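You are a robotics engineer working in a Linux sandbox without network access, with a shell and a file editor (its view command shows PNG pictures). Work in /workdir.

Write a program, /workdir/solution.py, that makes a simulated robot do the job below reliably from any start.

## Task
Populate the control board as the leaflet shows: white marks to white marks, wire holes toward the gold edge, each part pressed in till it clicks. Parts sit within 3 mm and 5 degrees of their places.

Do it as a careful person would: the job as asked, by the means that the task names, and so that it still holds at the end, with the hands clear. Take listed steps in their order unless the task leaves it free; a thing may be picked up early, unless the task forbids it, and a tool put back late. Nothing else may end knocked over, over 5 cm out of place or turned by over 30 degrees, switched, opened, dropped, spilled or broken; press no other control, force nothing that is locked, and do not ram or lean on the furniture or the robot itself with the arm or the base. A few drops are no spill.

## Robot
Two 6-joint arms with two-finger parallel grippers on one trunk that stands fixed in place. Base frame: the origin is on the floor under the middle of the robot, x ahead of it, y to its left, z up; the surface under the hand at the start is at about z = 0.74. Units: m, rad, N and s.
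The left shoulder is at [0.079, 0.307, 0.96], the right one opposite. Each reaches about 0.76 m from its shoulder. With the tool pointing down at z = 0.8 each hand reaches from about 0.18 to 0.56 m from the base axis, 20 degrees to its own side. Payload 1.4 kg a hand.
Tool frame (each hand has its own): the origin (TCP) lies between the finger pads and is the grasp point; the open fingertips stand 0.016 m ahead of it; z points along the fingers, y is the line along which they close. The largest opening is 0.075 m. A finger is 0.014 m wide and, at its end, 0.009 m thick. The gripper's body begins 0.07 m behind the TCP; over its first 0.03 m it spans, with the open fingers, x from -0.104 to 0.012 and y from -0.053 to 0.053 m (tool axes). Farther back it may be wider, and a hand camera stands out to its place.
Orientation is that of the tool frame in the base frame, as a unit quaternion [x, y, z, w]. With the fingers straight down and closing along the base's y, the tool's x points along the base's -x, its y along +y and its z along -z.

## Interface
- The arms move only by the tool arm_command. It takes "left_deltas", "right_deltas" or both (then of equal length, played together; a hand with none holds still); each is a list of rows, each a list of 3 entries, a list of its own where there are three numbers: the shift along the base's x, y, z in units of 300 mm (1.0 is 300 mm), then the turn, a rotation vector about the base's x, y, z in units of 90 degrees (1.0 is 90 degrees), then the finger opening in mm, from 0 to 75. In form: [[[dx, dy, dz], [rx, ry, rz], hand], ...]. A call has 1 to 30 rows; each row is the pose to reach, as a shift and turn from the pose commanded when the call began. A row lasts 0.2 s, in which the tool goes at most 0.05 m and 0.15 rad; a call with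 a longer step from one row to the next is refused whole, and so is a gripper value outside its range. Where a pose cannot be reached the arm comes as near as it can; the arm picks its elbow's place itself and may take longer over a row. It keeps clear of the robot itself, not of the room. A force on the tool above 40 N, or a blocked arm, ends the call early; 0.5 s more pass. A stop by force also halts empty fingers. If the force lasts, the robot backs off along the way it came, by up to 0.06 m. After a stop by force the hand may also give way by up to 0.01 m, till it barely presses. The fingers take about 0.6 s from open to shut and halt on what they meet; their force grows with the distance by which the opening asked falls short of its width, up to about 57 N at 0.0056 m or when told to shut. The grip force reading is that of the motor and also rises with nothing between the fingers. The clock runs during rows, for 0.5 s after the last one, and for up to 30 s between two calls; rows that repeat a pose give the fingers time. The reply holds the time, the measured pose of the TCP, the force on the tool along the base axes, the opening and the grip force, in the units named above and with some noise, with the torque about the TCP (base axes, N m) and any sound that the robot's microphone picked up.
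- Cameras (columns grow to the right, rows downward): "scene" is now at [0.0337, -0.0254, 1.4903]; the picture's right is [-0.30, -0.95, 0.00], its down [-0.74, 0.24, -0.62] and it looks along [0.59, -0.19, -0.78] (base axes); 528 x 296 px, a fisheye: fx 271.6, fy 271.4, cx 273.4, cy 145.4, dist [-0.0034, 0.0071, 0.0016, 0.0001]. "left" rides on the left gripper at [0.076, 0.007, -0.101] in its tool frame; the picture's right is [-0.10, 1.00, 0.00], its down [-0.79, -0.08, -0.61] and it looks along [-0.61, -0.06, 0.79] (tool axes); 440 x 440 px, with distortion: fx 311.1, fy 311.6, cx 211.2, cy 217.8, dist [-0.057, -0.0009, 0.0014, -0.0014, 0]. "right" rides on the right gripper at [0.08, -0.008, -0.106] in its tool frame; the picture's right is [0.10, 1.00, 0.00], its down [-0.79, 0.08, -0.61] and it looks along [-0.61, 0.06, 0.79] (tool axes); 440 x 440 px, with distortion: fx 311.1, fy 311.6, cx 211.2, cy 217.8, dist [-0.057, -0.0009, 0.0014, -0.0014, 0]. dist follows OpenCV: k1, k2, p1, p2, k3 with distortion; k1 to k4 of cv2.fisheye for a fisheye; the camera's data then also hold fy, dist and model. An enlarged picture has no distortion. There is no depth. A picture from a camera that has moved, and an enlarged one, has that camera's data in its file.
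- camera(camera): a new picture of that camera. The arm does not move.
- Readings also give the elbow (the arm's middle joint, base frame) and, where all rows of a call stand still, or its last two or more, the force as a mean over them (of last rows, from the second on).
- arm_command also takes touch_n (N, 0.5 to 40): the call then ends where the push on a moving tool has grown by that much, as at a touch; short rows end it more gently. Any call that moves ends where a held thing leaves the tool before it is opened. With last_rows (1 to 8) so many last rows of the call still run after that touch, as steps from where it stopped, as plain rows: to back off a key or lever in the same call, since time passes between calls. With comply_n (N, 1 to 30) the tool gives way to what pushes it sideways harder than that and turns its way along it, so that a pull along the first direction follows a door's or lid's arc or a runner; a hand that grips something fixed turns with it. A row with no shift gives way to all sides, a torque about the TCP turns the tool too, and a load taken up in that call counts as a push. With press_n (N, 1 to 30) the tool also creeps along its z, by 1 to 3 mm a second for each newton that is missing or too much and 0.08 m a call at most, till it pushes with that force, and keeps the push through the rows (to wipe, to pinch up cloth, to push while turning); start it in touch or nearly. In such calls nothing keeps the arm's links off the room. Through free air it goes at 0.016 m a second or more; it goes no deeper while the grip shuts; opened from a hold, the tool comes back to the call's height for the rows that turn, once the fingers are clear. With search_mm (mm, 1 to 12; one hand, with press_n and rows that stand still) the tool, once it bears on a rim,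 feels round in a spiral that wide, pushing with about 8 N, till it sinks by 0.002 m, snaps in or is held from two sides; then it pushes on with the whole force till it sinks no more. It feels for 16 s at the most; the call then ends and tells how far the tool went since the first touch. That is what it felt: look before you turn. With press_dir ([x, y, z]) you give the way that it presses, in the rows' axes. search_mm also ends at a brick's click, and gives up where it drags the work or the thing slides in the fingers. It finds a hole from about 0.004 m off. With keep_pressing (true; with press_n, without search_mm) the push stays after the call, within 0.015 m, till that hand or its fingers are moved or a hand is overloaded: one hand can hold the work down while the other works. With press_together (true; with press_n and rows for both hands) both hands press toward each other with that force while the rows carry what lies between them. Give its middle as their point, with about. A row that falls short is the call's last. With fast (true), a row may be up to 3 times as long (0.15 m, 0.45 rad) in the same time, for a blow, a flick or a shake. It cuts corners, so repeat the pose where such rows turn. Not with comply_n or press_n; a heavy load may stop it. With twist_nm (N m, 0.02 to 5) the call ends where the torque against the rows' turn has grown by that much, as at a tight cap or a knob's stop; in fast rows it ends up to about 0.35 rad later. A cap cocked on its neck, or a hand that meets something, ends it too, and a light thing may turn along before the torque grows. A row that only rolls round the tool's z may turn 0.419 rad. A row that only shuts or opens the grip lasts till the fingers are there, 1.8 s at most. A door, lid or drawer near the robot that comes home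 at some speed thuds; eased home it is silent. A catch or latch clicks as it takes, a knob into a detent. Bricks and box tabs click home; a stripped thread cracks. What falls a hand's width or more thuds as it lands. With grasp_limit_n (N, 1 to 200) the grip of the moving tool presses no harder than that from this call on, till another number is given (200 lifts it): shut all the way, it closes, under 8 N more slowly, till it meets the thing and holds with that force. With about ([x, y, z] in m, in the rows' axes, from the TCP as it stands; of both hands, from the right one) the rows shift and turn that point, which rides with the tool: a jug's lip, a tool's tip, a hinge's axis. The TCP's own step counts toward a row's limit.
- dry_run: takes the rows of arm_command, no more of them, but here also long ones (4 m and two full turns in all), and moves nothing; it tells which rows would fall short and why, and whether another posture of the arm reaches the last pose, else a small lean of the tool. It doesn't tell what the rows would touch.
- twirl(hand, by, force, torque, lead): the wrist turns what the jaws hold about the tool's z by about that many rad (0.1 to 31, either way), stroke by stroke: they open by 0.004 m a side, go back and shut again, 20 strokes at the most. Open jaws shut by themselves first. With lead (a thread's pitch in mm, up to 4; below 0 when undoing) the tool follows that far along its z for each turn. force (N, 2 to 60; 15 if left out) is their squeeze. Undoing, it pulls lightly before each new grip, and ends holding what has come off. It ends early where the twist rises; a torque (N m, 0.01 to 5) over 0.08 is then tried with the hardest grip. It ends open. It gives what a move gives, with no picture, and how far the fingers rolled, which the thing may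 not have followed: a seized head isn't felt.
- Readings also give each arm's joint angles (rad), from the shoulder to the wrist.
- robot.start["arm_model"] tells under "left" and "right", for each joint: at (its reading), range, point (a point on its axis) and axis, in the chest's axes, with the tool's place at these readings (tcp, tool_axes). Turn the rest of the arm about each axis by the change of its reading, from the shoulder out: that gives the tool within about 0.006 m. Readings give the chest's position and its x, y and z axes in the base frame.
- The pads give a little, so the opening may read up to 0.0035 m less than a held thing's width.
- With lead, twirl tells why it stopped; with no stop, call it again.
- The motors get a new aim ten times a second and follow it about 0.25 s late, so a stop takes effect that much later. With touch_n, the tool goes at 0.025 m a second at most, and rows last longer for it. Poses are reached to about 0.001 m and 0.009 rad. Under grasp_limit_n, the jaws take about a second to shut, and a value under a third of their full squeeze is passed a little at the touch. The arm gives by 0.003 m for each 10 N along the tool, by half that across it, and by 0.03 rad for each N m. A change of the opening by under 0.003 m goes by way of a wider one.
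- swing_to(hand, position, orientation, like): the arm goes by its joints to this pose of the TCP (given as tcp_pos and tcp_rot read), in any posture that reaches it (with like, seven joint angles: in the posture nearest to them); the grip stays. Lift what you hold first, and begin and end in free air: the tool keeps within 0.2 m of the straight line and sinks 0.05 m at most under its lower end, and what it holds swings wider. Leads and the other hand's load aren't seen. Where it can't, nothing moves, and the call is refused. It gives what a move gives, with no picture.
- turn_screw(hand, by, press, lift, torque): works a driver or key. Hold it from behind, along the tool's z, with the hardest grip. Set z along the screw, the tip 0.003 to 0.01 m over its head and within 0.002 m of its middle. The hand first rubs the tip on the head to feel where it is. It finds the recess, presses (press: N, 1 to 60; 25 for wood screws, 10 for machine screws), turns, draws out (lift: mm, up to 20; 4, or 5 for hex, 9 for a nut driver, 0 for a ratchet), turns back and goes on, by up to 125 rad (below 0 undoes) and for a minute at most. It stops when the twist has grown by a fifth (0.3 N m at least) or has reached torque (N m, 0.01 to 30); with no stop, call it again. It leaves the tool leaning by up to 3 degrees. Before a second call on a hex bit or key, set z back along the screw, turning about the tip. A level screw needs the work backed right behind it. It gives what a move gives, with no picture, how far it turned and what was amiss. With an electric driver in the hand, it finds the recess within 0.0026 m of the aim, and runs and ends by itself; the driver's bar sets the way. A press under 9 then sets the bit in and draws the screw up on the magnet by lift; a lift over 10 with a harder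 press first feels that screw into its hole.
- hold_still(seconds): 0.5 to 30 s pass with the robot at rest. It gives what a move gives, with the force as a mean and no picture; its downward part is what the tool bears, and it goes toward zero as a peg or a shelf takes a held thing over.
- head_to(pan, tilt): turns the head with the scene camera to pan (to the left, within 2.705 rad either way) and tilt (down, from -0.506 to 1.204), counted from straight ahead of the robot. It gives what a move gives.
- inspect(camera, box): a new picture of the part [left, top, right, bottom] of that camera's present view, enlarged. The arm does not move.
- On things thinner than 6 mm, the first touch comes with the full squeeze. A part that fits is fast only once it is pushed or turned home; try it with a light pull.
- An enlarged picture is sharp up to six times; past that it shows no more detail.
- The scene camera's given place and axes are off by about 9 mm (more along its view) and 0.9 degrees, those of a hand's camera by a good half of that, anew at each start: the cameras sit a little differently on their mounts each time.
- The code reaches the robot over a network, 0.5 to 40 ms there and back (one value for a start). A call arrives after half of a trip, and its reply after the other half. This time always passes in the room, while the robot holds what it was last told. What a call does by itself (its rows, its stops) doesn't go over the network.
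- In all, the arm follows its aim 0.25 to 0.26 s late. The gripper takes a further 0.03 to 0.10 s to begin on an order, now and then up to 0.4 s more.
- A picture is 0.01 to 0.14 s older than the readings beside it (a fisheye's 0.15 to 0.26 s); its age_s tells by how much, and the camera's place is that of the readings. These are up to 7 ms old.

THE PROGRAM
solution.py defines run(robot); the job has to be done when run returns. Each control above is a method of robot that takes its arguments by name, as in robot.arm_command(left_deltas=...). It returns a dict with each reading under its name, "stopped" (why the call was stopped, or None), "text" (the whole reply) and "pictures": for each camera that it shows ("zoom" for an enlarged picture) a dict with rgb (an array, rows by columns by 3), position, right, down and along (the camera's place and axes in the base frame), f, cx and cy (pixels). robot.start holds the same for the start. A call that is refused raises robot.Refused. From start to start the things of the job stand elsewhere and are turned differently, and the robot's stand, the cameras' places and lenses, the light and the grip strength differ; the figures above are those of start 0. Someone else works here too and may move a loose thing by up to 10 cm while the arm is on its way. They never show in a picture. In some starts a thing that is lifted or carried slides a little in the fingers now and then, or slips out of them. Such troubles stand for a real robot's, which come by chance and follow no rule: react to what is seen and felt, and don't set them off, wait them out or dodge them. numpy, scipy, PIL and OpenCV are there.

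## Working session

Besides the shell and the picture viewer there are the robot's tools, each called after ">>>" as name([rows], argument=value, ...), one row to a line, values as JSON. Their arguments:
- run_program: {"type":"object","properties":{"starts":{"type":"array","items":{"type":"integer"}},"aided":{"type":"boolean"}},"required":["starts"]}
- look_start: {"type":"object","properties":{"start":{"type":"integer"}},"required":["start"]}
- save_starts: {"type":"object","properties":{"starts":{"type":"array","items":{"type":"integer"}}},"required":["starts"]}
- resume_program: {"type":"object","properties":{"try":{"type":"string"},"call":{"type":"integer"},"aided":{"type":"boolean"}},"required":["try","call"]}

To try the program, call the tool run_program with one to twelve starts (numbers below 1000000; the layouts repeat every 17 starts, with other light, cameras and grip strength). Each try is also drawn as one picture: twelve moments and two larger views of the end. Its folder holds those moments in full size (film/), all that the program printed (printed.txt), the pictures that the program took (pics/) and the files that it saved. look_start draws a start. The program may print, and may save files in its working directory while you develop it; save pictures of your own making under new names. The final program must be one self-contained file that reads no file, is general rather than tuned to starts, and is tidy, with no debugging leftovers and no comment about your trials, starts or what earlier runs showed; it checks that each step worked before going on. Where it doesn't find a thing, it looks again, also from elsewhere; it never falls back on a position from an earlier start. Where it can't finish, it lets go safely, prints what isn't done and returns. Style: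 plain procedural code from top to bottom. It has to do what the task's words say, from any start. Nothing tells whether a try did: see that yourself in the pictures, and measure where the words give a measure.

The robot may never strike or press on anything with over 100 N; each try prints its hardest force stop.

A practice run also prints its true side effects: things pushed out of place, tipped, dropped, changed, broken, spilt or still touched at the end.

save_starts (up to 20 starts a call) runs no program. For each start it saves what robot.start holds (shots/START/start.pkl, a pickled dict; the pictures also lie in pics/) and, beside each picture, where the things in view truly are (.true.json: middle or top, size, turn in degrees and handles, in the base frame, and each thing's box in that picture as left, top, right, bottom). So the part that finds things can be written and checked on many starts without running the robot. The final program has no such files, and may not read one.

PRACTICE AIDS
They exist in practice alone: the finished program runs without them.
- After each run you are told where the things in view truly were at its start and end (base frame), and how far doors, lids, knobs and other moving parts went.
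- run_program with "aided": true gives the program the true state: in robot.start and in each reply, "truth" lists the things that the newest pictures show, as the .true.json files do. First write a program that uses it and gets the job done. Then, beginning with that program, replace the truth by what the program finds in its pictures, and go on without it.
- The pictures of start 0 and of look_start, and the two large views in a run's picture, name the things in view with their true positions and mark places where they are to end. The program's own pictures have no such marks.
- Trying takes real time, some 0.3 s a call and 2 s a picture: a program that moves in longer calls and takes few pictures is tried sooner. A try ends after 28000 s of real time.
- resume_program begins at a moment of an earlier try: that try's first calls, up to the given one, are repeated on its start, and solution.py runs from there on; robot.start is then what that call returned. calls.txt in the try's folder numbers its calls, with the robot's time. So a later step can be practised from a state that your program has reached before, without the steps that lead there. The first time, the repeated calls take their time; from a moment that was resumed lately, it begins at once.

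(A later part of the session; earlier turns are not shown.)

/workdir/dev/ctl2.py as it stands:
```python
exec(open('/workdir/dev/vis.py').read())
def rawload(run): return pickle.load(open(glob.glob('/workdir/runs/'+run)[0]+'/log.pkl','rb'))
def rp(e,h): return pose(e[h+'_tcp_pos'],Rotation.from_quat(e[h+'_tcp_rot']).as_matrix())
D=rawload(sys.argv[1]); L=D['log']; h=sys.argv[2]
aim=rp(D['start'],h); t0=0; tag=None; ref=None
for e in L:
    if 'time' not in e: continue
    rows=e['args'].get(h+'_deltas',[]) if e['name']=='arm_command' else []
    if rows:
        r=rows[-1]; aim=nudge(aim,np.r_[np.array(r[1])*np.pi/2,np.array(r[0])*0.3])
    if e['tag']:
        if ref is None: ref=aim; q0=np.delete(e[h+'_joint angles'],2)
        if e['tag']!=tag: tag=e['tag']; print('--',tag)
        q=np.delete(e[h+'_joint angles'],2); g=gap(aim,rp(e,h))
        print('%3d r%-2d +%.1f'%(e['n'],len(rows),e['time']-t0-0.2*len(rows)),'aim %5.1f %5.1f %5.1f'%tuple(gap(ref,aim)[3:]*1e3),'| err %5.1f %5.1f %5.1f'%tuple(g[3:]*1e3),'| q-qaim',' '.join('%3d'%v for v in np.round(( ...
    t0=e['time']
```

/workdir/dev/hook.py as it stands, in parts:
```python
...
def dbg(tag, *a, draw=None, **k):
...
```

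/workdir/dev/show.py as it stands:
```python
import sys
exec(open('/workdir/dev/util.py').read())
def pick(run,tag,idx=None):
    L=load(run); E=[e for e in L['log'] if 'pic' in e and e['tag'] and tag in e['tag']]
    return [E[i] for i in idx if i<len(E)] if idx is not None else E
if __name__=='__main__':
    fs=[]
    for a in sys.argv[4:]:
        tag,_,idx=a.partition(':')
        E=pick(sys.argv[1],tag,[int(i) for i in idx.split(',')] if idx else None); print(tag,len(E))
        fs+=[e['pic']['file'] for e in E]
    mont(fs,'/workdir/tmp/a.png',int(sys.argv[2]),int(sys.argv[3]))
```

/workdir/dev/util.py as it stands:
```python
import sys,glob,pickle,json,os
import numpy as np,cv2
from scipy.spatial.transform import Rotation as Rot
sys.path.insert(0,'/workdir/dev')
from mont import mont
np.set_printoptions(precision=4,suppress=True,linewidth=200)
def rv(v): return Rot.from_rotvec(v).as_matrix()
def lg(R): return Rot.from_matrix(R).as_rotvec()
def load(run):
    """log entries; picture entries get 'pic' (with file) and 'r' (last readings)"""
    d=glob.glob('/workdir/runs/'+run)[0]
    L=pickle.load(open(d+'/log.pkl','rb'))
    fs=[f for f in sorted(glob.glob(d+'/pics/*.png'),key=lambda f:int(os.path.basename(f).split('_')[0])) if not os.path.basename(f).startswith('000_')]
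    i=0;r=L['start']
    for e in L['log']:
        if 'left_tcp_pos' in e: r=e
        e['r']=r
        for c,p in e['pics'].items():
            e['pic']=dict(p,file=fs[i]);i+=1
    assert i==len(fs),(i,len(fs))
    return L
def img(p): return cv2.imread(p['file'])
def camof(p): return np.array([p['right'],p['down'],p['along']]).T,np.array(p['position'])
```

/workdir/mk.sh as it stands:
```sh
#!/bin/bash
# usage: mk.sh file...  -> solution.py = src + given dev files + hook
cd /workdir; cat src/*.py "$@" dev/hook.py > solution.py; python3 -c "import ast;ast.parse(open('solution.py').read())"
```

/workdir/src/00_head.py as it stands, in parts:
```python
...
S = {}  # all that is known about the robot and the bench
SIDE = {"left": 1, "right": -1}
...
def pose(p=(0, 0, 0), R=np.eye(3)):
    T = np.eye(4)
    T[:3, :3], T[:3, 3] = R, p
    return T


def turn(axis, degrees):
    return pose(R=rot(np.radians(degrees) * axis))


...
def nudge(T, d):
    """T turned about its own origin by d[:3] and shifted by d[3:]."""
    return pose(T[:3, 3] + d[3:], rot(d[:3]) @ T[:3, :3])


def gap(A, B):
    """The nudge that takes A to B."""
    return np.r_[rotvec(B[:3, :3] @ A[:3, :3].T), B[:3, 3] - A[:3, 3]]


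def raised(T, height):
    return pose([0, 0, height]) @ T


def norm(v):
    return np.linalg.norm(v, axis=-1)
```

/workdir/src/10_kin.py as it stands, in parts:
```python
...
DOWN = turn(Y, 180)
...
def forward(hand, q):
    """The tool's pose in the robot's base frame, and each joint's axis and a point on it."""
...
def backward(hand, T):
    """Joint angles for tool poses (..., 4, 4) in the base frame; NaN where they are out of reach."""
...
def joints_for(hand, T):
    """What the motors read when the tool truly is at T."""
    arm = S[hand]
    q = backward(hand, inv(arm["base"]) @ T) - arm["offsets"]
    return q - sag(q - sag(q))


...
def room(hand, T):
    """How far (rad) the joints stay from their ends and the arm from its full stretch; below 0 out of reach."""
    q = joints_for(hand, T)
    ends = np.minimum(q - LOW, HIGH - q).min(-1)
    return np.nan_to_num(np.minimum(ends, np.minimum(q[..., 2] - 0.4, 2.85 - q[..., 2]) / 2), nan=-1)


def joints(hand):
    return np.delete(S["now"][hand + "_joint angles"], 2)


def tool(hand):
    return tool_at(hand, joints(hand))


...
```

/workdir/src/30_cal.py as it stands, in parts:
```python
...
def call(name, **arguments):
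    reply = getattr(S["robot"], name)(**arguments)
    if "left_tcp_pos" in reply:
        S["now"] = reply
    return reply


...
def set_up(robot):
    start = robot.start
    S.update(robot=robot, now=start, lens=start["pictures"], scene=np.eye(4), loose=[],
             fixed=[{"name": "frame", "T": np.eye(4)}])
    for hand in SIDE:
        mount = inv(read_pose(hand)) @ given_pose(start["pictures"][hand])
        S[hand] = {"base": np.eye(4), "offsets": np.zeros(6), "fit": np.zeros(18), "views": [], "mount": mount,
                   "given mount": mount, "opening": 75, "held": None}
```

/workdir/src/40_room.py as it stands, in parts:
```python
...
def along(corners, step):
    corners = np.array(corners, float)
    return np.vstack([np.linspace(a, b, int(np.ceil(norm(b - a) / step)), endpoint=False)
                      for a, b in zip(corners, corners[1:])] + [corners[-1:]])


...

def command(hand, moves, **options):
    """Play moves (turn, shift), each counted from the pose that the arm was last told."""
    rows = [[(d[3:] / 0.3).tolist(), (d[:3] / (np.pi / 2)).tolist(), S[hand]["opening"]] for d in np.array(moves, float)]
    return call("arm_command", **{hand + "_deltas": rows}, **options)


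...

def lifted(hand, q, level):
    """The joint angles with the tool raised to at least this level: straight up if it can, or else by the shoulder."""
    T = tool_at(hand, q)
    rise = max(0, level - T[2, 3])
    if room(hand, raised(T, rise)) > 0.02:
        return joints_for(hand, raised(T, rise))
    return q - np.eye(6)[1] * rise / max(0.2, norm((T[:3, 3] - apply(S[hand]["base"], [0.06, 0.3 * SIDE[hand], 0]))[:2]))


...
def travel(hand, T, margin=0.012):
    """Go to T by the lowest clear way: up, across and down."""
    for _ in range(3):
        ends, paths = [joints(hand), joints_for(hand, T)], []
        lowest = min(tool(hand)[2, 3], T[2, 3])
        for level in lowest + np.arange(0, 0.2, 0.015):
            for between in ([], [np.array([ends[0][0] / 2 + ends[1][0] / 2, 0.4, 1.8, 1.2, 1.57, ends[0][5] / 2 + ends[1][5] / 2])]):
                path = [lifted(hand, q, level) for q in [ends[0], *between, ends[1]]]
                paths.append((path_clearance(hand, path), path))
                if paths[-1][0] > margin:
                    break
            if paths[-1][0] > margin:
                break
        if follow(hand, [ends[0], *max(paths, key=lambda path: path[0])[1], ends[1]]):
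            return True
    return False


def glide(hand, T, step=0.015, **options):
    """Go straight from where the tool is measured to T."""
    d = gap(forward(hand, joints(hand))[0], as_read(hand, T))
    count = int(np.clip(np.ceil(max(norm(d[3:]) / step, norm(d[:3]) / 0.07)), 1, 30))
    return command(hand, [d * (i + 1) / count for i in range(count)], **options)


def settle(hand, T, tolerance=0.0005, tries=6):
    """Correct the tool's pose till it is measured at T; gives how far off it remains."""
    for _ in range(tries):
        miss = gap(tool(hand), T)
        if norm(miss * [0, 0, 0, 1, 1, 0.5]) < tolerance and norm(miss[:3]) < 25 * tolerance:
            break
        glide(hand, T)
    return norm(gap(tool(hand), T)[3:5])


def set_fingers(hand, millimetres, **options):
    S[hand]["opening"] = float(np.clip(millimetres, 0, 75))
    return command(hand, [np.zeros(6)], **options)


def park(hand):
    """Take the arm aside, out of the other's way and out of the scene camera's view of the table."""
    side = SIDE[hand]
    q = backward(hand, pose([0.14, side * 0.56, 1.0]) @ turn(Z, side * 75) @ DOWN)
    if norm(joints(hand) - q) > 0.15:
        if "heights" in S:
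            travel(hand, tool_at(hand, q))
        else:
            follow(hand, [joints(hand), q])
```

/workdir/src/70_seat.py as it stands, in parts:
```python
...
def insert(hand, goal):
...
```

```bash
cd /workdir && cat runs/016_start23/printed.txt; python3 dev/ctl2.py 016_start23 right | cut -c1-160
```

```text
-- ramp {'comply_n': 30}
  4 r1  +0.5 aim   0.0   0.0   0.0 | err  -0.8  -0.3   3.2 | q-qaim   2  -8   2   6  -5  -1 | q   0   0   0   0   0   0 | F  -3.6  -2.2   0.0 
  5 r1  +0.6 aim   1.5   0.0   0.0 | err  -2.9   1.2   2.8 | q-qaim   4 -11   7   3  -5   1 | q   0   2  -4   0   0   0 | F  -2.6  -1.6  -0.4 
  6 r1  +0.5 aim   3.0   0.0   0.0 | err  -1.6   0.5   3.1 | q-qaim   2 -11   3   1  -5   3 | q  -4   7 -16   2   0   0 | F  -3.8  -1.6   0.0 
  7 r1  +0.5 aim   4.5   0.0   0.0 | err  -1.8  -0.0   3.6 | q-qaim   3 -11   5   1  -5   4 | q  -4  12 -23   5   0   0 | F  -2.9  -0.7   0.4 
  8 r1  +0.5 aim   6.0   0.0   0.0 | err  -1.1   2.6   3.9 | q-qaim   5  -8   2   2  -5   5 | q  -4  21 -35  10   0  -1 | F  -4.3  -1.7  -0.5 
  9 r1  +0.5 aim   7.5   0.0   0.0 | err  -2.5   2.9   1.9 | q-qaim   7 -11   4   0  -5   7 | q  -4  23 -42  12   0  -1 | F  -2.2  -1.4  -1.2 
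 10 r1  +0.5 aim   9.0   0.0   0.0 | err  -1.5   2.9   2.7 | q-qaim   6  -9   4  -1  -5   9 | q  -7  30 -51  14   0  -1 | F  -2.1  -1.4  -0.5 
 11 r1  +0.5 aim   7.5   0.0   0.0 | err  -0.0   3.1   2.7 | q-qaim   5  -4  -5   2  -5   7 | q  -6  30 -51  14   0  -1 | F  -1.0   0.0  -0.4 
 12 r1  +0.6 aim   6.0   0.0   0.0 | err   1.4   3.4   2.8 | q-qaim   3   1 -14   4  -5   5 | q  -6  30 -51  12   0  -1 | F   0.9   0.4  -0.1 
 13 r1  +0.5 aim   4.5   0.0   0.0 | err  -1.5   1.6   1.0 | q-qaim   1   5 -11   8  -5   4 | q  -6  28 -39  12   0   0 | F   0.6   0.7  -0.2 
 14 r1  +0.5 aim   3.0   0.0   0.0 | err  -1.5   0.5  -0.4 | q-qaim   2  10 -13   9  -5   3 | q  -4  28 -32  10   0   0 | F   2.0   1.2  -0.1 
 15 r1  +0.5 aim   1.5   0.0   0.0 | err  -1.1   0.2  -3.4 | q-qaim   2  15 -14  12  -5   1 | q  -2  28 -25   9   0   0 | F   2.6  -0.1   0.5 
 16 r1  +0.5 aim   0.0   0.0   0.0 | err  -0.9  -0.7  -3.8 | q-qaim   0  18 -12  11  -5  -1 | q  -2  26 -14   5   0   0 | F   3.3   2.0  -0.2 
 17 r1  +0.5 aim  -1.5   0.0   0.0 | err  -0.7  -0.7  -3.6 | q-qaim  -2  20 -14  12  -5  -3 | q  -2  23  -7   2   0   0 | F   2.2   0.9  -0.7 
 18 r1  +0.5 aim  -1.5   0.0   1.5 | err  -0.3  -0.6  -3.4 | q-qaim   0  17  -8   8  -5  -1 | q   0  18  -5   3   0   2 | F  -0.4  -0.2   0.0 
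 19 r1  +0.5 aim  -1.5   0.0   3.0 | err  -0.1  -0.8  -4.4 | q-qaim   0  16  -4   3  -5  -1 | q   0  16  -5   3   0   2 | F   2.0   0.1  -0.9 
 20 r1  +0.5 aim  -1.5   0.0   4.5 | err  -0.5  -0.5  -5.1 | q-qaim   0  18  -1   0  -5  -1 | q   0  16  -5   5   0   2 | F   1.3   0.0  -1.0 
 21 r1  +0.6 aim  -1.5   0.0   6.0 | err  -1.6  -1.0  -8.2 | q-qaim   0  19   1   1  -5  -1 | q   0  16  -7  12   0   2 | F  -1.7  -1.0  -1.4 
 22 r1  +0.5 aim  -1.5   0.0   7.5 | err  -2.4   0.1  -7.6 | q-qaim   0  20   0   1  -5  -1 | q   0  16 -12  17   0   2 | F  -0.8  -0.5  -1.6 
 23 r1  +0.5 aim  -1.5   0.0   9.0 | err  -1.5  -0.9  -7.9 | q-qaim   0  18   1   2  -5  -1 | q   0  12 -14  23   0   2 | F  -0.3  -0.4  -1.6 
 24 r1  +0.5 aim  -1.5   0.0  10.5 | err  -2.1  -0.3  -6.4 | q-qaim   0  19   1   0  -5  -1 | q   0  12 -18  26   0   2 | F   1.4   0.4  -0.8 
 25 r1  +0.5 aim  -1.5   0.0   9.0 | err  -1.8  -0.2  -4.9 | q-qaim   0  18  -3   3  -5  -1 | q   0  12 -18  24   0   2 | F   0.8   0.3   0.3 
 26 r1  +0.5 aim  -1.5   0.0   7.5 | err  -1.8  -0.2  -3.5 | q-qaim   0  16  -6   8  -5  -1 | q   0  12 -18  24   0   2 | F  -0.5  -1.0   0.5 
 27 r1  +0.5 aim  -1.5   0.0   6.0 | err  -1.0   0.2  -3.9 | q-qaim   0  15 -10   8  -5  -1 | q   0  12 -18  19   0   2 | F   1.1   0.3   0.0 
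 28 r1  +0.6 aim  -1.5   0.0   4.5 | err  -0.2   0.5  -2.6 | q-qaim   0  14 -14  12  -5  -1 | q   0  12 -18  17   0   2 | F   1.2   1.5   0.1 
 29 r1  +0.5 aim  -1.5   0.0   3.0 | err  -0.8   0.1  -0.1 | q-qaim   0  11 -13  14  -5  -1 | q   0  11 -14  14   0   2 | F   2.0   0.7   0.6 
 30 r1  +0.5 aim  -1.5   0.0   1.5 | err   0.1   0.7  -0.6 | q-qaim   0  11 -15  14  -5  -1 | q   0  12 -12   9   0   2 | F   1.3   1.7   0.9 
 31 r1  +0.5 aim  -1.5   0.0   0.0 | err   0.3  -0.1  -0.1 | q-qaim   1   9 -12  13  -5   1 | q   1  12  -5   3   0   4 | F   0.1  -0.6  -0.6 
-- ramp {'fast': True}
 32 r1  +0.6 aim   0.0   0.0   0.0 | err  -0.4  -0.1  -1.3 | q-qaim  -2   4  -3   9  -5   1 | q  -4  12  -5   3   0   2 | F  -3.5  -1.9  -1.6 
 33 r1  +0.5 aim   1.5   0.0   0.0 | err  -1.8   0.5  -0.3 | q-qaim   2  -1   4   6  -5   3 | q  -2  12  -7   3   0   2 | F  -1.7  -1.5   0.2 
 34 r1  +0.5 aim   3.0   0.0   0.0 | err  -1.8   1.0   2.1 | q-qaim   4  -6   1   2  -5   5 | q  -2  12 -18   3   0   2 | F  -3.4  -2.2  -1.5 
 35 r1  +0.6 aim   4.5   0.0   0.0 | err  -0.7   1.4   2.8 | q-qaim   3  -7   2   1  -5   6 | q  -4  16 -26   5   0   2 | F  -1.6  -1.0   0.1 
 36 r1  +0.5 aim   6.0   0.0   0.0 | err  -1.1   1.6   1.4 | q-qaim   5  -8   4   1  -5   8 | q  -4  21 -33   9   0   2 | F  -2.6  -1.8  -1.0 
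 37 r1  +0.5 aim   7.5   0.0   0.0 | err  -2.9   1.8   2.4 | q-qaim   5  -9   4   0  -5  10 | q  -6  25 -42  12   0   2 | F  -5.4  -1.5  -0.9 
 38 r1  +0.5 aim   9.0   0.0   0.0 | err  -2.6   3.0   3.1 | q-qaim   7  -9   4  -1  -5  10 | q  -6  30 -51  14   0   0 | F  -2.5  -0.7   0.1 
 39 r1  +1.3 aim   7.5   0.0   0.0 | err  -1.1   1.4   0.7 | q-qaim   2  -4   0  -2  -5   7 | q  -9  30 -46  10   0  -1 | F  -0.1  -0.4   1.5 
 40 r1  +1.3 aim   6.0   0.0   0.0 | err  -1.7   1.2  -0.3 | q-qaim   0   1   0   1  -5   5 | q  -9  30 -37   9   0  -1 | F   0.2   0.1   0.9 
 41 r1  +1.3 aim   4.5   0.0   0.0 | err  -0.4   1.4  -0.2 | q-qaim   0   7  -7   5  -5   3 | q  -7  30 -35   9   0  -1 | F   1.1   0.6   0.3 
 42 r1  +0.5 aim   3.0   0.0   0.0 | err   0.6   0.1  -0.9 | q-qaim   0  10  -9   8  -5   2 | q  -6  28 -28   9   0  -1 | F   3.2   1.4   0.2 
 43 r1  +0.5 aim   1.5   0.0   0.0 | err   1.0   0.1  -2.7 | q-qaim   0  15 -14  12  -5   0 | q  -4  28 -25   9   0  -1 | F   2.8   1.8   0.1 
 44 r1  +0.5 aim   0.0   0.0   0.0 | err  -0.6  -0.9  -3.3 | q-qaim  -2  18 -14  13  -5  -2 | q  -4  26 -16   7   0  -1 | F   2.2   1.4  -0.1 
 45 r1  +0.5 aim  -1.5   0.0   0.0 | err  -0.8  -0.5  -3.2 | q-qaim  -2  16 -11  12  -5  -3 | q  -2  19  -4   2   0   0 | F   2.5   1.6  -0.3 
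 46 r1  +0.5 aim  -1.5   0.0   1.5 | err  -0.9  -0.2  -3.5 | q-qaim  -4  15  -5   7  -5  -3 | q  -4  16  -2   2   0   0 | F   3.3   1.0  -0.3 
 47 r1  +0.5 aim  -1.5   0.0   3.0 | err  -1.2  -0.0  -4.9 | q-qaim  -2  16  -1   3  -5  -3 | q  -2  16  -2   3   0   0 | F   1.5   0.6  -1.3 
 48 r1  +1.6 aim  -1.5   0.0   4.5 | err   0.7   2.0   1.2 | q-qaim   3  18 -33  30  -5   1 | q   3  16 -37  35   0   4 | F  -0.3  -0.7  -0.6 
 49 r1  +0.5 aim  -1.5   0.0   6.0 | err  -1.0   2.1   0.8 | q-qaim   1  17 -31  29  -5   1 | q   1  14 -39  40   0   4 | F   0.5   2.1  -0.3 
 50 r1  +0.5 aim  -1.5   0.0   7.5 | err   0.7   1.5   0.9 | q-qaim   1  20 -35  33  -5   1 | q   1  16 -47  49   0   4 | F  -0.6  -0.6  -1.4 
 51 r1  +1.3 aim  -1.5   0.0   9.0 | err   0.4   1.4  -0.3 | q-qaim   1  20 -32  29  -5   1 | q   1  14 -47  50   0   4 | F   0.7  -0.1  -1.4 
 52 r1  +0.5 aim  -1.5   0.0  10.5 | err  -0.3   0.8   1.1 | q-qaim   1  19 -28  30  -5   1 | q   1  12 -47  56   0   4 | F  -0.4   0.1  -1.5 
 53 r1  +0.5 aim  -1.5   0.0   9.0 | err  -0.2   1.0   2.4 | q-qaim   1  18 -32  33  -5   1 | q   1  12 -47  54   0   4 | F   0.2   0.0  -1.4 
 54 r1  +0.6 aim  -1.5   0.0   7.5 | err  -1.5   1.9   2.4 | q-qaim   1  16 -35  36  -5   1 | q   1  12 -47  52   0   4 | F   2.7   0.9  -0.3 
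 55 r1  +0.5 aim  -1.5   0.0   6.0 | err  -1.1   2.0   3.7 | q-qaim   1  15 -39  39  -5   1 | q   1  12 -47  50   0   4 | F   2.4   1.8  -0.6 
 56 r1  +0.5 aim  -1.5   0.0   4.5 | err   1.2   1.3   5.3 | q-qaim   1  14 -43  44  -5   1 | q   1  12 -47  49   0   4 | F   1.5   1.5   0.3 
 57 r1  +0.5 aim  -1.5   0.0   3.0 | err   1.1   2.6   5.9 | q-qaim   1  12 -43  42  -5   1 | q   1  12 -44  42   0   4 | F   0.9   1.4  -0.6 
 58 r1  +1.4 aim  -1.5   0.0   1.5 | err  -0.1   2.5   1.7 | q-qaim   1  11 -24  22  -5   1 | q   1  12 -21  17   0   4 | F   2.3   1.0  -0.5 
 59 r1  +0.5 aim  -1.5   0.0   0.0 | err   0.5   1.7   3.5 | q-qaim   1   9 -26  24  -5   1 | q   1  12 -19  14   0   4 | F   2.0   0.9  -0.4 
-- ramp {'twist_nm': 5}
 60 r1  +0.5 aim   0.0   0.0   0.0 | err  -0.8   1.4   3.4 | q-qaim   2   4 -17  20  -5   3 | q   0  12 -19  14   0   4 | F  -2.1  -0.9  -1.2 
 61 r1  +0.6 aim   1.5   0.0   0.0 | err  -0.8   1.3   2.5 | q-qaim   4   1 -12  19  -5   5 | q   0  14 -23  16   0   4 | F  -2.4  -1.6  -0.7 
 62 r1  +0.5 aim   3.0   0.0   0.0 | err  -0.8   3.0   5.9 | q-qaim   6  -4 -16  16  -5   7 | q   0  14 -35  17   0   4 | F  -3.9  -2.9  -1.2 
 63 r1  +0.5 aim   4.5   0.0   0.0 | err  -0.3   3.1   4.9 | q-qaim   5  -5 -14  15  -5   8 | q  -2  18 -42  19   0   4 | F  -2.4  -1.7  -0.8 
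 64 r1  +0.5 aim   6.0   0.0   0.0 | err  -2.0   3.5   5.2 | q-qaim   7  -8  -9  11  -5  10 | q  -2  21 -46  19   0   4 | F  -2.2  -1.7  -0.7 
 65 r1  +0.5 aim   7.5   0.0   0.0 | err  -1.3   5.0   5.2 | q-qaim   7  -8 -10  11  -5  10 | q  -4  26 -56  23   0   2 | F  -1.8  -1.0  -0.1 
 66 r1  +0.5 aim   9.0   0.0   0.0 | err  -1.2   3.5   6.5 | q-qaim   7  -6 -11  13  -5  12 | q  -6  33 -66  28   0   2 | F  -4.6  -3.0   1.0 
 67 r1  +1.5 aim   7.5   0.0   0.0 | err  -1.2   1.3   1.3 | q-qaim   4  -2   2   4  -5   7 | q  -7  32 -44  16   0  -1 | F   0.0   0.4  -0.4 
 68 r1  +0.5 aim   6.0   0.0   0.0 | err  -1.8   0.8  -0.2 | q-qaim   2   3   0   4  -5   6 | q  -7  32 -37  12   0   0 | F   2.9   1.8   0.2 
 69 r1  +0.5 aim   4.5   0.0   0.0 | err  -2.7  -0.5  -3.6 | q-qaim   0   7   7  -1  -5   3 | q  -7  30 -21   3   0  -1 | F   3.4   2.0  -0.9 
 70 r1  +0.5 aim   3.0   0.0   0.0 | err  -3.5   0.3  -4.5 | q-qaim   0  12   3   2  -5   3 | q  -6  30 -16   3   0   0 | F   1.7   1.8  -0.1 
 71 r1  +0.5 aim   1.5   0.0   0.0 | err  -2.9  -0.8  -5.3 | q-qaim  -2  12   2   3  -5   1 | q  -6  25  -9   0   0   0 | F   2.9   1.0  -0.2 
 72 r1  +0.6 aim   0.0   0.0   0.0 | err  -2.6   0.4  -5.5 | q-qaim  -2  15   2   1  -5  -1 | q  -4  23   0  -5   0   0 | F   2.9   0.5  -0.4 
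 73 r1  +0.5 aim  -1.5   0.0   0.0 | err  -0.3  -1.2  -6.6 | q-qaim  -4  18  -2   1  -5  -3 | q  -4  21   5  -9   0   0 | F   2.7   1.6  -0.9 
 74 r1  +0.5 aim  -1.5   0.0   1.5 | err  -1.8  -2.7  -7.5 | q-qaim  -4  17   4  -2  -5  -3 | q  -4  18   7  -7   0   0 | F   1.0   0.2  -1.4 
 75 r1  +0.5 aim  -1.5   0.0   3.0 | err  -1.9  -2.5  -8.9 | q-qaim  -4  18   8  -7  -5  -3 | q  -4  18   7  -7   0   0 | F   0.7   0.8  -0.2 
 76 r1  +1.6 aim  -1.5   0.0   4.5 | err  -2.2  -1.2  -0.0 | q-qaim  -2  14 -19  24  -5  -1 | q  -2  12 -23  29   0   2 | F  -0.3  -0.6  -0.9 
 77 r1  +1.3 aim  -1.5   0.0   6.0 | err  -2.0   1.9   1.2 | q-qaim   3  15 -24  24  -5   3 | q   3  12 -32  35   0   6 | F  -0.2  -0.4  -0.3 
 78 r1  +0.5 aim  -1.5   0.0   7.5 | err  -1.6   0.6  -0.5 | q-qaim   3  16 -21  24  -5   3 | q   3  12 -33  40   0   6 | F   0.1   0.0  -1.2 
 79 r1  +0.5 aim  -1.5   0.0   9.0 | err  -1.0   2.2   0.1 | q-qaim   3  17 -27  26  -5   3 | q   3  11 -42  47   0   6 | F  -0.7  -0.2  -1.3 
 80 r1  +1.3 aim  -1.5   0.0  10.5 | err  -1.3   0.7   0.3 | q-qaim   3  18 -30  30  -5   3 | q   3  11 -49  56   0   6 | F  -2.4  -2.3  -1.1 
 81 r1  +0.5 aim  -1.5   0.0   9.0 | err   0.1   1.6   2.7 | q-qaim   1  17 -36  35  -5   3 | q   1  11 -51  56   0   6 | F  -0.7  -0.8  -0.4 
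 82 r1  +1.4 aim  -1.5   0.0   7.5 | err   1.5   2.7   2.3 | q-qaim   1  15 -34  27  -5   3 | q   1  11 -46  43   0   6 | F   0.6   1.3  -0.5 
 83 r1  +0.5 aim  -1.5   0.0   6.0 | err   0.8   1.7   3.2 | q-qaim   1  14 -34  27  -5   3 | q   1  11 -42  38   0   6 | F   1.5   1.5   0.4 
 84 r1  +0.5 aim  -1.5   0.0   4.5 | err   0.7   1.5   4.0 | q-qaim   1  13 -35  31  -5   3 | q   1  11 -39  36   0   6 | F   1.2   0.9   0.2 
 85 r1  +0.5 aim  -1.5   0.0   3.0 | err   1.2   2.0   3.4 | q-qaim   1  11 -31  29  -5   3 | q   1  11 -32  29   0   6 | F   0.8   0.7   0.2 
 86 r1  +0.5 aim  -1.5   0.0   1.5 | err   0.4   2.0   4.6 | q-qaim   1  10 -33  31  -5   3 | q   1  11 -30  26   0   6 | F   1.3   1.6   0.7 
 87 r1  +1.5 aim  -1.5   0.0   0.0 | err  -1.0   1.6  -0.9 | q-qaim   1   8  -9  10  -5   3 | q   1  11  -2   0   0   6 | F   1.2   1.4   0.5 
-- ramp {}
 88 r1  +0.5 aim   0.0   0.0   0.0 | err  -2.5   1.1  -1.0 | q-qaim   2   4   0   6  -5   5 | q   0  12  -2   0   0   6 | F  -1.2  -1.7   0.4 
 89 r1  +0.5 aim   1.5   0.0   0.0 | err  -4.2   0.9  -0.1 | q-qaim   5  -1   4   5  -5   7 | q   1  12  -7   2   0   6 | F  -3.6  -2.8   0.0 
 90 r1  +0.5 aim   3.0   0.0   0.0 | err  -1.1   2.3   0.9 | q-qaim   6  -6   3  -1  -5   9 | q   0  12 -16   0   0   6 | F  -2.7  -2.4  -0.6 
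 91 r1  +0.5 aim   4.5   0.0   0.0 | err  -2.2   2.4   1.4 | q-qaim   5 -11  10  -2  -5  10 | q  -2  12 -18   2   0   6 | F  -3.1  -1.4  -0.3 
 92 r1  +0.5 aim   6.0   0.0   0.0 | err  -1.4   4.4   2.7 | q-qaim   7  -6   2  -1  -5  10 | q  -2  23 -35   7   0   4 | F  -3.4  -0.9   0.8 
 93 r1  +0.5 aim   7.5   0.0   0.0 | err  -0.7   3.6   2.2 | q-qaim   7  -4   0  -2  -5  10 | q  -4  30 -46  10   0   2 | F  -3.2  -1.1  -0.4 
 94 r1  +0.6 aim   9.0   0.0   0.0 | err  -1.6   2.7   1.9 | q-qaim   6  -9   8  -5  -5  10 | q  -7  30 -47  10   0   0 | F  -1.3  -1.2   0.3 
 95 r1  +0.5 aim   7.5   0.0   0.0 | err  -0.2   2.7   2.0 | q-qaim   4  -4  -1  -2  -5   8 | q  -7  30 -47  10   0   0 | F  -1.7  -0.8   0.1 
 96 r1  +1.3 aim   6.0   0.0   0.0 | err  -1.1   0.6  -2.0 | q-qaim   2   1   4  -3  -5   6 | q  -7  30 -33   5   0   0 | F   0.9   0.1   0.9 
 97 r1  +0.5 aim   4.5   0.0   0.0 | err  -2.4  -1.3  -4.1 | q-qaim   0   5  12  -8  -5   4 | q  -7  28 -16  -4   0   0 | F   1.0   1.1  -0.1 
 98 r1  +0.5 aim   3.0   0.0   0.0 | err  -1.9  -1.1  -5.7 | q-qaim   0  10   7  -5  -5   3 | q  -6  28 -12  -4   0   0 | F   2.1   1.9   0.6 
 99 r1  +0.5 aim   1.5   0.0   0.0 | err  -1.8  -1.6  -7.3 | q-qaim  -2  13   9  -6  -5   1 | q  -6  26  -2  -9   0   0 | F   2.4   2.3  -0.4 
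100 r1  +0.5 aim   0.0   0.0   0.0 | err  -1.5  -1.7  -6.6 | q-qaim  -2  15   7  -5  -5  -1 | q  -4  23   5 -11   0   0 | F   2.7   1.0  -0.3 
101 r1  +0.5 aim  -1.5   0.0   0.0 | err  -2.3  -1.2  -5.9 | q-qaim  -2  13   7  -2  -5  -3 | q  -2  16  14 -12   0   0 | F   1.8   1.3   0.1 
102 r1  +0.6 aim  -1.5   0.0   1.5 | err  -1.6  -2.0  -5.9 | q-qaim  -2  13  11  -7  -5  -3 | q  -2  14  14 -12   0   0 | F   2.6   1.4  -0.7 
103 r1  +1.6 aim  -1.5   0.0   3.0 | err  -0.0   0.3   2.2 | q-qaim   0  14 -24  26  -5  -1 | q   0  14 -25  26   0   2 | F   0.5  -0.7  -1.2 
104 r1  +1.3 aim  -1.5   0.0   4.5 | err  -1.3   1.6   0.6 | q-qaim   1  16 -28  28  -5   1 | q   1  14 -32  33   0   4 | F  -1.2  -1.4  -1.9 
105 r1  +0.5 aim  -1.5   0.0   6.0 | err  -1.2   1.0   1.0 | q-qaim   1  15 -25  27  -5   1 | q   1  12 -33  38   0   4 | F   1.5   1.1  -1.2 
106 r1  +0.5 aim  -1.5   0.0   7.5 | err  -0.0   0.8   1.5 | q-qaim   3  18 -30  29  -5   3 | q   3  14 -42  45   0   6 | F  -1.3   0.0  -0.6 
107 r1  +0.5 aim  -1.5   0.0   9.0 | err  -1.3   1.2   0.6 | q-qaim   3  18 -31  28  -5   3 | q   3  12 -46  49   0   6 | F  -0.3   1.0  -0.7 
108 r1  +0.6 aim  -1.5   0.0  10.5 | err  -1.5   1.5   0.4 | q-qaim   3  19 -32  30  -5   3 | q   3  12 -51  56   0   6 | F  -0.4  -0.7  -0.8 
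109 r1  +0.5 aim  -1.5   0.0   9.0 | err  -1.4   1.6   1.9 | q-qaim   3  18 -34  33  -5   3 | q   3  12 -49  54   0   6 | F   1.2   0.4  -0.6 
110 r1  +1.3 aim  -1.5   0.0   7.5 | err   1.6   1.2   2.1 | q-qaim   3  16 -35  31  -5   3 | q   3  12 -47  47   0   6 | F   1.5   1.6   0.1 
111 r1  +0.6 aim  -1.5   0.0   6.0 | err   0.5   1.9   1.9 | q-qaim   1  15 -32  29  -5   3 | q   1  12 -40  40   0   6 | F   1.1  -0.5   0.1 
112 r1  +0.5 aim  -1.5   0.0   4.5 | err  -0.9   1.5   2.4 | q-qaim   3  14 -31  30  -5   3 | q   3  12 -35  35   0   6 | F   2.6   0.7   0.6 
113 r1  +0.6 aim  -1.5   0.0   3.0 | err   0.2   2.3   1.5 | q-qaim   1  12 -31  29  -5   3 | q   1  12 -32  29   0   6 | F   2.6   2.1   0.1 
114 r1  +0.5 aim  -1.5   0.0   1.5 | err  -0.4   1.8   2.8 | q-qaim   1  11 -28  28  -5   3 | q   1  12 -25  23   0   6 | F   2.2   1.2   0.5 
115 r1  +1.3 aim  -1.5   0.0   0.0 | err  -1.7   2.8   0.2 | q-qaim   3   9 -14  13  -5   3 | q   3  12  -7   3   0   6 | F   1.6   0.4   0.1 
```

```bash
cd /workdir && cat > dev/ctl3.py <<'E'
exec(open('/workdir/dev/vis.py').read())
def rawload(run): return pickle.load(open(glob.glob('/workdir/runs/'+run)[0]+'/log.pkl','rb'))
def rp(e,h): return pose(e[h+'_tcp_pos'],Rotation.from_quat(e[h+'_tcp_rot']).as_matrix())
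D=rawload('016_start23'); L=D['log']; h='right'
aim=rp(D['start'],h); O=[];TT=[]
for e in L:
    rows=e['args'].get(h+'_deltas',[]) if e['name']=='arm_command' else []
    if rows:
        r=rows[-1]; aim=nudge(aim,np.r_[np.array(r[1])*np.pi/2,np.array(r[0])*0.3])
    if e['tag'] and 'comply' in e['tag']:
        q=np.delete(e[h+'_joint angles'],2); T,ax,pt=forward(h,q)
        tau=np.cross(ax,T[:3,3]-pt)@e[h+'_ft_force']+ax@e[h+'_ft_torque']
        O.append(backward(h,aim)-q); TT.append(tau)
        print(np.round(O[-1]*1e3),np.round(tau,2),np.round(gap(aim,T)[3:]*1e3,1))
O=np.array(O);TT=np.array(TT)
for j in range(6):
    k,c=np.polyfit(O[:,j],TT[:,j],1); print(j,k,c,np.std(TT[:,j]-k*O[:,j]-c))
E
python3 dev/ctl3.py; grep table runs/014_start*/dbg.txt | cut -d' ' -f3 | tr '\n' ' '
```

```text
[-2.  8. -2. -6.  5.  1.] [ 0.12  0.39  1.26  1.01 -0.03 -0.06] [-1.9  0.4  2.9]
[-4. 11. -7. -3.  5. -1.] [ 0.08  0.44  1.    0.72 -0.   -0.04] [-2.6  1.   3. ]
[-2. 11. -3. -1.  5. -3.] [ 0.35  0.4   1.23  1.   -0.13 -0.02] [-1.   1.1  3.6]
[-3. 11. -5. -1.  5. -4.] [ 0.42  0.08  0.72  0.66 -0.17  0.01] [-1.7  1.6  3.3]
[-5.  8. -2. -2.  5. -5.] [ 0.43  0.57  1.4   1.02 -0.15 -0.02] [-2.   2.4  2.6]
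[-7. 11. -4. -0.  5. -7.] [ 0.02  0.7   1.02  0.58 -0.01 -0.  ] [-2.3  3.2  3.4]
[-6.  9. -4.  1.  5. -9.] [ 0.01  0.38  0.8   0.54 -0.02 -0.02] [-1.9  3.   2.6]
[-5.  4.  5. -2.  5. -7.] [ 0.21  0.23  0.33  0.18 -0.05  0.03] [-0.6  3.4  2.6]
[-3. -1. 14. -4.  5. -5.] [-0.07 -0.06 -0.27 -0.24  0.04  0.  ] [1.3 3.6 2.6]
[-1. -5. 11. -8.  5. -4.] [ 0.09 -0.02 -0.23 -0.23 -0.06  0.02] [-0.   1.8  0.9]
[ -2. -10.  13.  -9.   5.  -3.] [-0.09 -0.16 -0.64 -0.53  0.02  0.05] [-0.3  1.6 -0.6]
[ -2. -15.  14. -12.   5.  -1.] [-0.61 -0.34 -0.68 -0.43  0.24 -0.04] [-0.8  1.2 -2.1]
[  0. -18.  12. -11.   5.   1.] [-0.06 -0.3  -1.1  -0.91 -0.01 -0.01] [-1.1  0.  -3.7]
[  2. -20.  14. -12.   5.   3.] [-0.14  0.07 -0.52 -0.54  0.07 -0.06] [-0.5 -0.6 -4.1]
[  0. -17.   8.  -8.   5.   1.] [ 0.07  0.04  0.13  0.1  -0.   -0.04] [-1.3 -0.  -4.1]
[  0. -16.   4.  -3.   5.   1.] [-0.4   0.16 -0.34 -0.46  0.19 -0.04] [-1.1  0.1 -4.9]
[  0. -18.   1.   0.   5.   1.] [-0.27  0.21 -0.17 -0.35  0.1  -0.04] [-1.5 -0.2 -6.3]
[  0. -19.  -1.  -1.   5.   1.] [ 0.07  0.67  0.83  0.37 -0.   -0.03] [-2.4 -0.8 -7. ]
[  0. -20.   0.  -1.   5.   1.] [ 0.02  0.64  0.56  0.11 -0.04 -0.01] [-2.1 -0.6 -7.3]
[  0. -18.  -1.  -2.   5.   1.] [-0.05  0.59  0.42 -0.    0.06 -0.02] [-2.5 -0.9 -6.7]
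[  0. -19.  -1.   0.   5.   1.] [-0.14  0.12 -0.29 -0.41  0.06 -0.05] [-2.1 -0.6 -7.2]
[  0. -18.   3.  -3.   5.   1.] [-0.06 -0.17 -0.29 -0.17  0.03 -0.02] [-1.7 -0.3 -5.8]
[  0. -16.   6.  -8.   5.   1.] [-0.2  -0.06  0.22  0.29  0.1  -0.03] [-1.7 -0.3 -4.3]
[  0. -15.  10.  -8.   5.   1.] [-0.13 -0.09 -0.31 -0.25  0.06 -0.02] [-0.7  0.3 -3.1]
[  0. -14.  14. -12.   5.   1.] [ 0.22 -0.18 -0.53 -0.4  -0.07  0.03] [-0.3  0.6 -1.7]
[  0. -11.  13. -14.   5.   1.] [-0.22 -0.42 -0.73 -0.47  0.06 -0.  ] [-0.6  0.4 -0.7]
[  0. -11.  15. -14.   5.   1.] [ 0.27 -0.47 -0.72 -0.38 -0.11  0.03] [-0.2  0.7 -0.2]
[ -1.  -9.  12. -13.   5.  -1.] [-0.19  0.27  0.22  0.06  0.08 -0.05] [-1.   0.7 -0.4]
0 -37.87248486607538 -0.06194913251284302 0.21557199841899544
1 10.292298117142174 0.2120515146097812 0.311908852269429
2 -79.94670471100542 0.5126391938755617 0.3898566904722078
3 57.32215110900375 0.3491346783084174 0.44434465529312234
4 -1653.681905239648 7.70559314527519 0.08349163544284055
5 -3.7723356705370725 -0.0189443467135712 0.025889234664682605
left=-0.50 left=-0.76 left=-0.08 left=0.43 left=0.86 left=12.27 left=2.64 left=1.67 left=1.84 left=1.84 left=3.08 left=17.08 left=1.72 left=0.93 left=7.26 left=1.45 left=1.14 left=11.00 left=1.23 left=7.69 left=4.07 left=4.54 
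```

```bash
cd /workdir && python3 - <<'E'
s=open('src/40_room.py').read()
a=s.index('def command(hand, moves'); b=s.index('def lifted(')
s=s[:a]+'''# Friction holds each joint till the motor's aim is this far (rad) ahead of it.
PLAY = np.array([0.004, 0.014, 0.009, 0.006, 0.003, 0.005])


def rows_to(hand, aims):
    start = forward(hand, S[hand]["aim"])[0]
    moves = [gap(start, forward(hand, aim)[0]) for aim in aims]
    return {hand + "_deltas": [[(d[3:] / 0.3).tolist(), (d[:3] / (np.pi / 2)).tolist(), S[hand]["opening"]] for d in moves]}


def command(hand, aims, **options):
    """Send the motors' aim through these joint angles; in a compliant call the robot adds no trim of its own."""
    reply = call("arm_command", **rows_to(hand, aims), **{"comply_n": 30, **options})
    S[hand]["aim"] = joints(hand) if reply["stopped"] else aims[-1]
    return reply


def follow(hand, path, pace=0.032, free=True):
    """Lead the joints through these angles, ahead of them by their play; tells whether they got through.

    Unless the way is known to be free, the aim is remembered where it is, however far the arm stays behind it.
    """
    arm, q = S[hand], along([joints(hand), *path], 0.02)
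    poses = [forward(hand, angles)[0] for angles in q]
    steps = np.array([np.zeros(6)] + [gap(A, B) for A, B in zip(poses, poses[1:])])
    time = np.cumsum(np.maximum(norm(steps[:, :3]) / 0.11, norm(steps[:, 3:]) / pace)) + 1e-9
    paces = np.minimum(1, 0.4 * np.arange(1, time[-1] + 4 * (time[-1] > 0.6) + 1))
    paces = np.cumsum(np.minimum(paces, paces[::-1]))
    aims, last, lead = [], q[0], np.clip(arm["aim"] - q[0], -PLAY, PLAY)
    for t in paces / paces[-1] * time[-1]:
        angles = np.array([np.interp(t, time, column) for column in q.T])
        moved = abs(angles - last) > 0.0012
        lead, last = np.where(moved, np.sign(angles - last) * PLAY, lead), np.where(moved, angles, last)
        aims.append(angles + lead)
    if norm(gap(forward(hand, arm["aim"])[0], forward(hand, aims[0])[0])[3:]) > 0.04:
        aims.insert(0, (arm["aim"] + aims[0]) / 2)
    for first in range(0, len(aims), 30):
        if command(hand, aims[first:first + 30])["stopped"]:
            return False
    if free:
        arm["aim"] = joints(hand) + np.where(abs(joints(hand) - q[0]) > 0.003, lead, np.clip(arm["aim"] - joints(hand), -PLAY, PLAY))
    return True


'''+s[b:]
s=s.replace('follow(hand, [ends[0], *max(paths, key=lambda path: path[0])[1], ends[1]])','follow(hand, [*max(paths, key=lambda path: path[0])[1], ends[1]])')
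a=s.index('def glide('); b=s.index('def settle(')
s=s[:a]+'''def glide(hand, T, pace=0.015, free=True):
    """Go straight from where the tool is measured to T."""
    start = tool(hand)
    return follow(hand, [joints_for(hand, nudge(start, share * gap(start, T))) for share in (0.25, 0.5, 0.75, 1)], pace, free)


'''+s[b:]
s=s.replace('return command(hand, [np.zeros(6)], **options)','return command(hand, [S[hand]["aim"]], **options)')
s=s.replace('follow(hand, [joints(hand), q])','follow(hand, [q])')
open('src/40_room.py','w').write(s)
s=open('src/30_cal.py').read()
s=s.replace('"opening": 75, "held": None}','"opening": 75, "held": None, "aim": joints(hand)}')
open('src/30_cal.py','w').write(s)
E
cat > dev/exp7.py <<'E'

def run(robot):
    set_up(robot)
    for hand in SIDE: park(hand)
    rng = np.random.default_rng(int(abs(robot.start["left_tcp_pos"][0]) * 1e4))
    for hand in SIDE:
        n = 0
        while n < 5:
            T = pose([rng.uniform(0.25, 0.55), SIDE[hand] * rng.uniform(-0.1, 0.45), 0.86]) @ turn(Z, rng.uniform(-120, 120)) @ DOWN @ turn(Y, rng.uniform(-25, 40))
            if room(hand, T) < 0.15 or room(hand, raised(T, 0.05)) < 0.15: continue
            n += 1
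            follow(hand, [joints_for(hand, raised(T, 0.05)), joints_for(hand, T)])
            def rep(tag, T): 
                dbg(tag, hand, off=gap(T, tool(hand))[3:] * 1e3, rot=np.round(gap(T, tool(hand))[:3] * 1e3), dq=np.round((joints(hand) - joints_for(hand, T)) * 1e3), t=S["now"]["time"])
            rep("travel", T)
            for _ in range(3): glide(hand, T); rep("  settle", T)
            U = pose(rng.normal(0, 0.002, 3)) @ T
            for _ in range(3): glide(hand, U); rep("  shift ", U)
            U = raised(U, -0.02); glide(hand, U); rep("  down  ", U)
            U = raised(U, 0.005); glide(hand, U); rep("  up5   ", U)
            U = raised(U, 0.03); glide(hand, U); rep("  up30  ", U)
        park(hand)
E
./mk.sh dev/exp7.py
```

```text
(no output)
```

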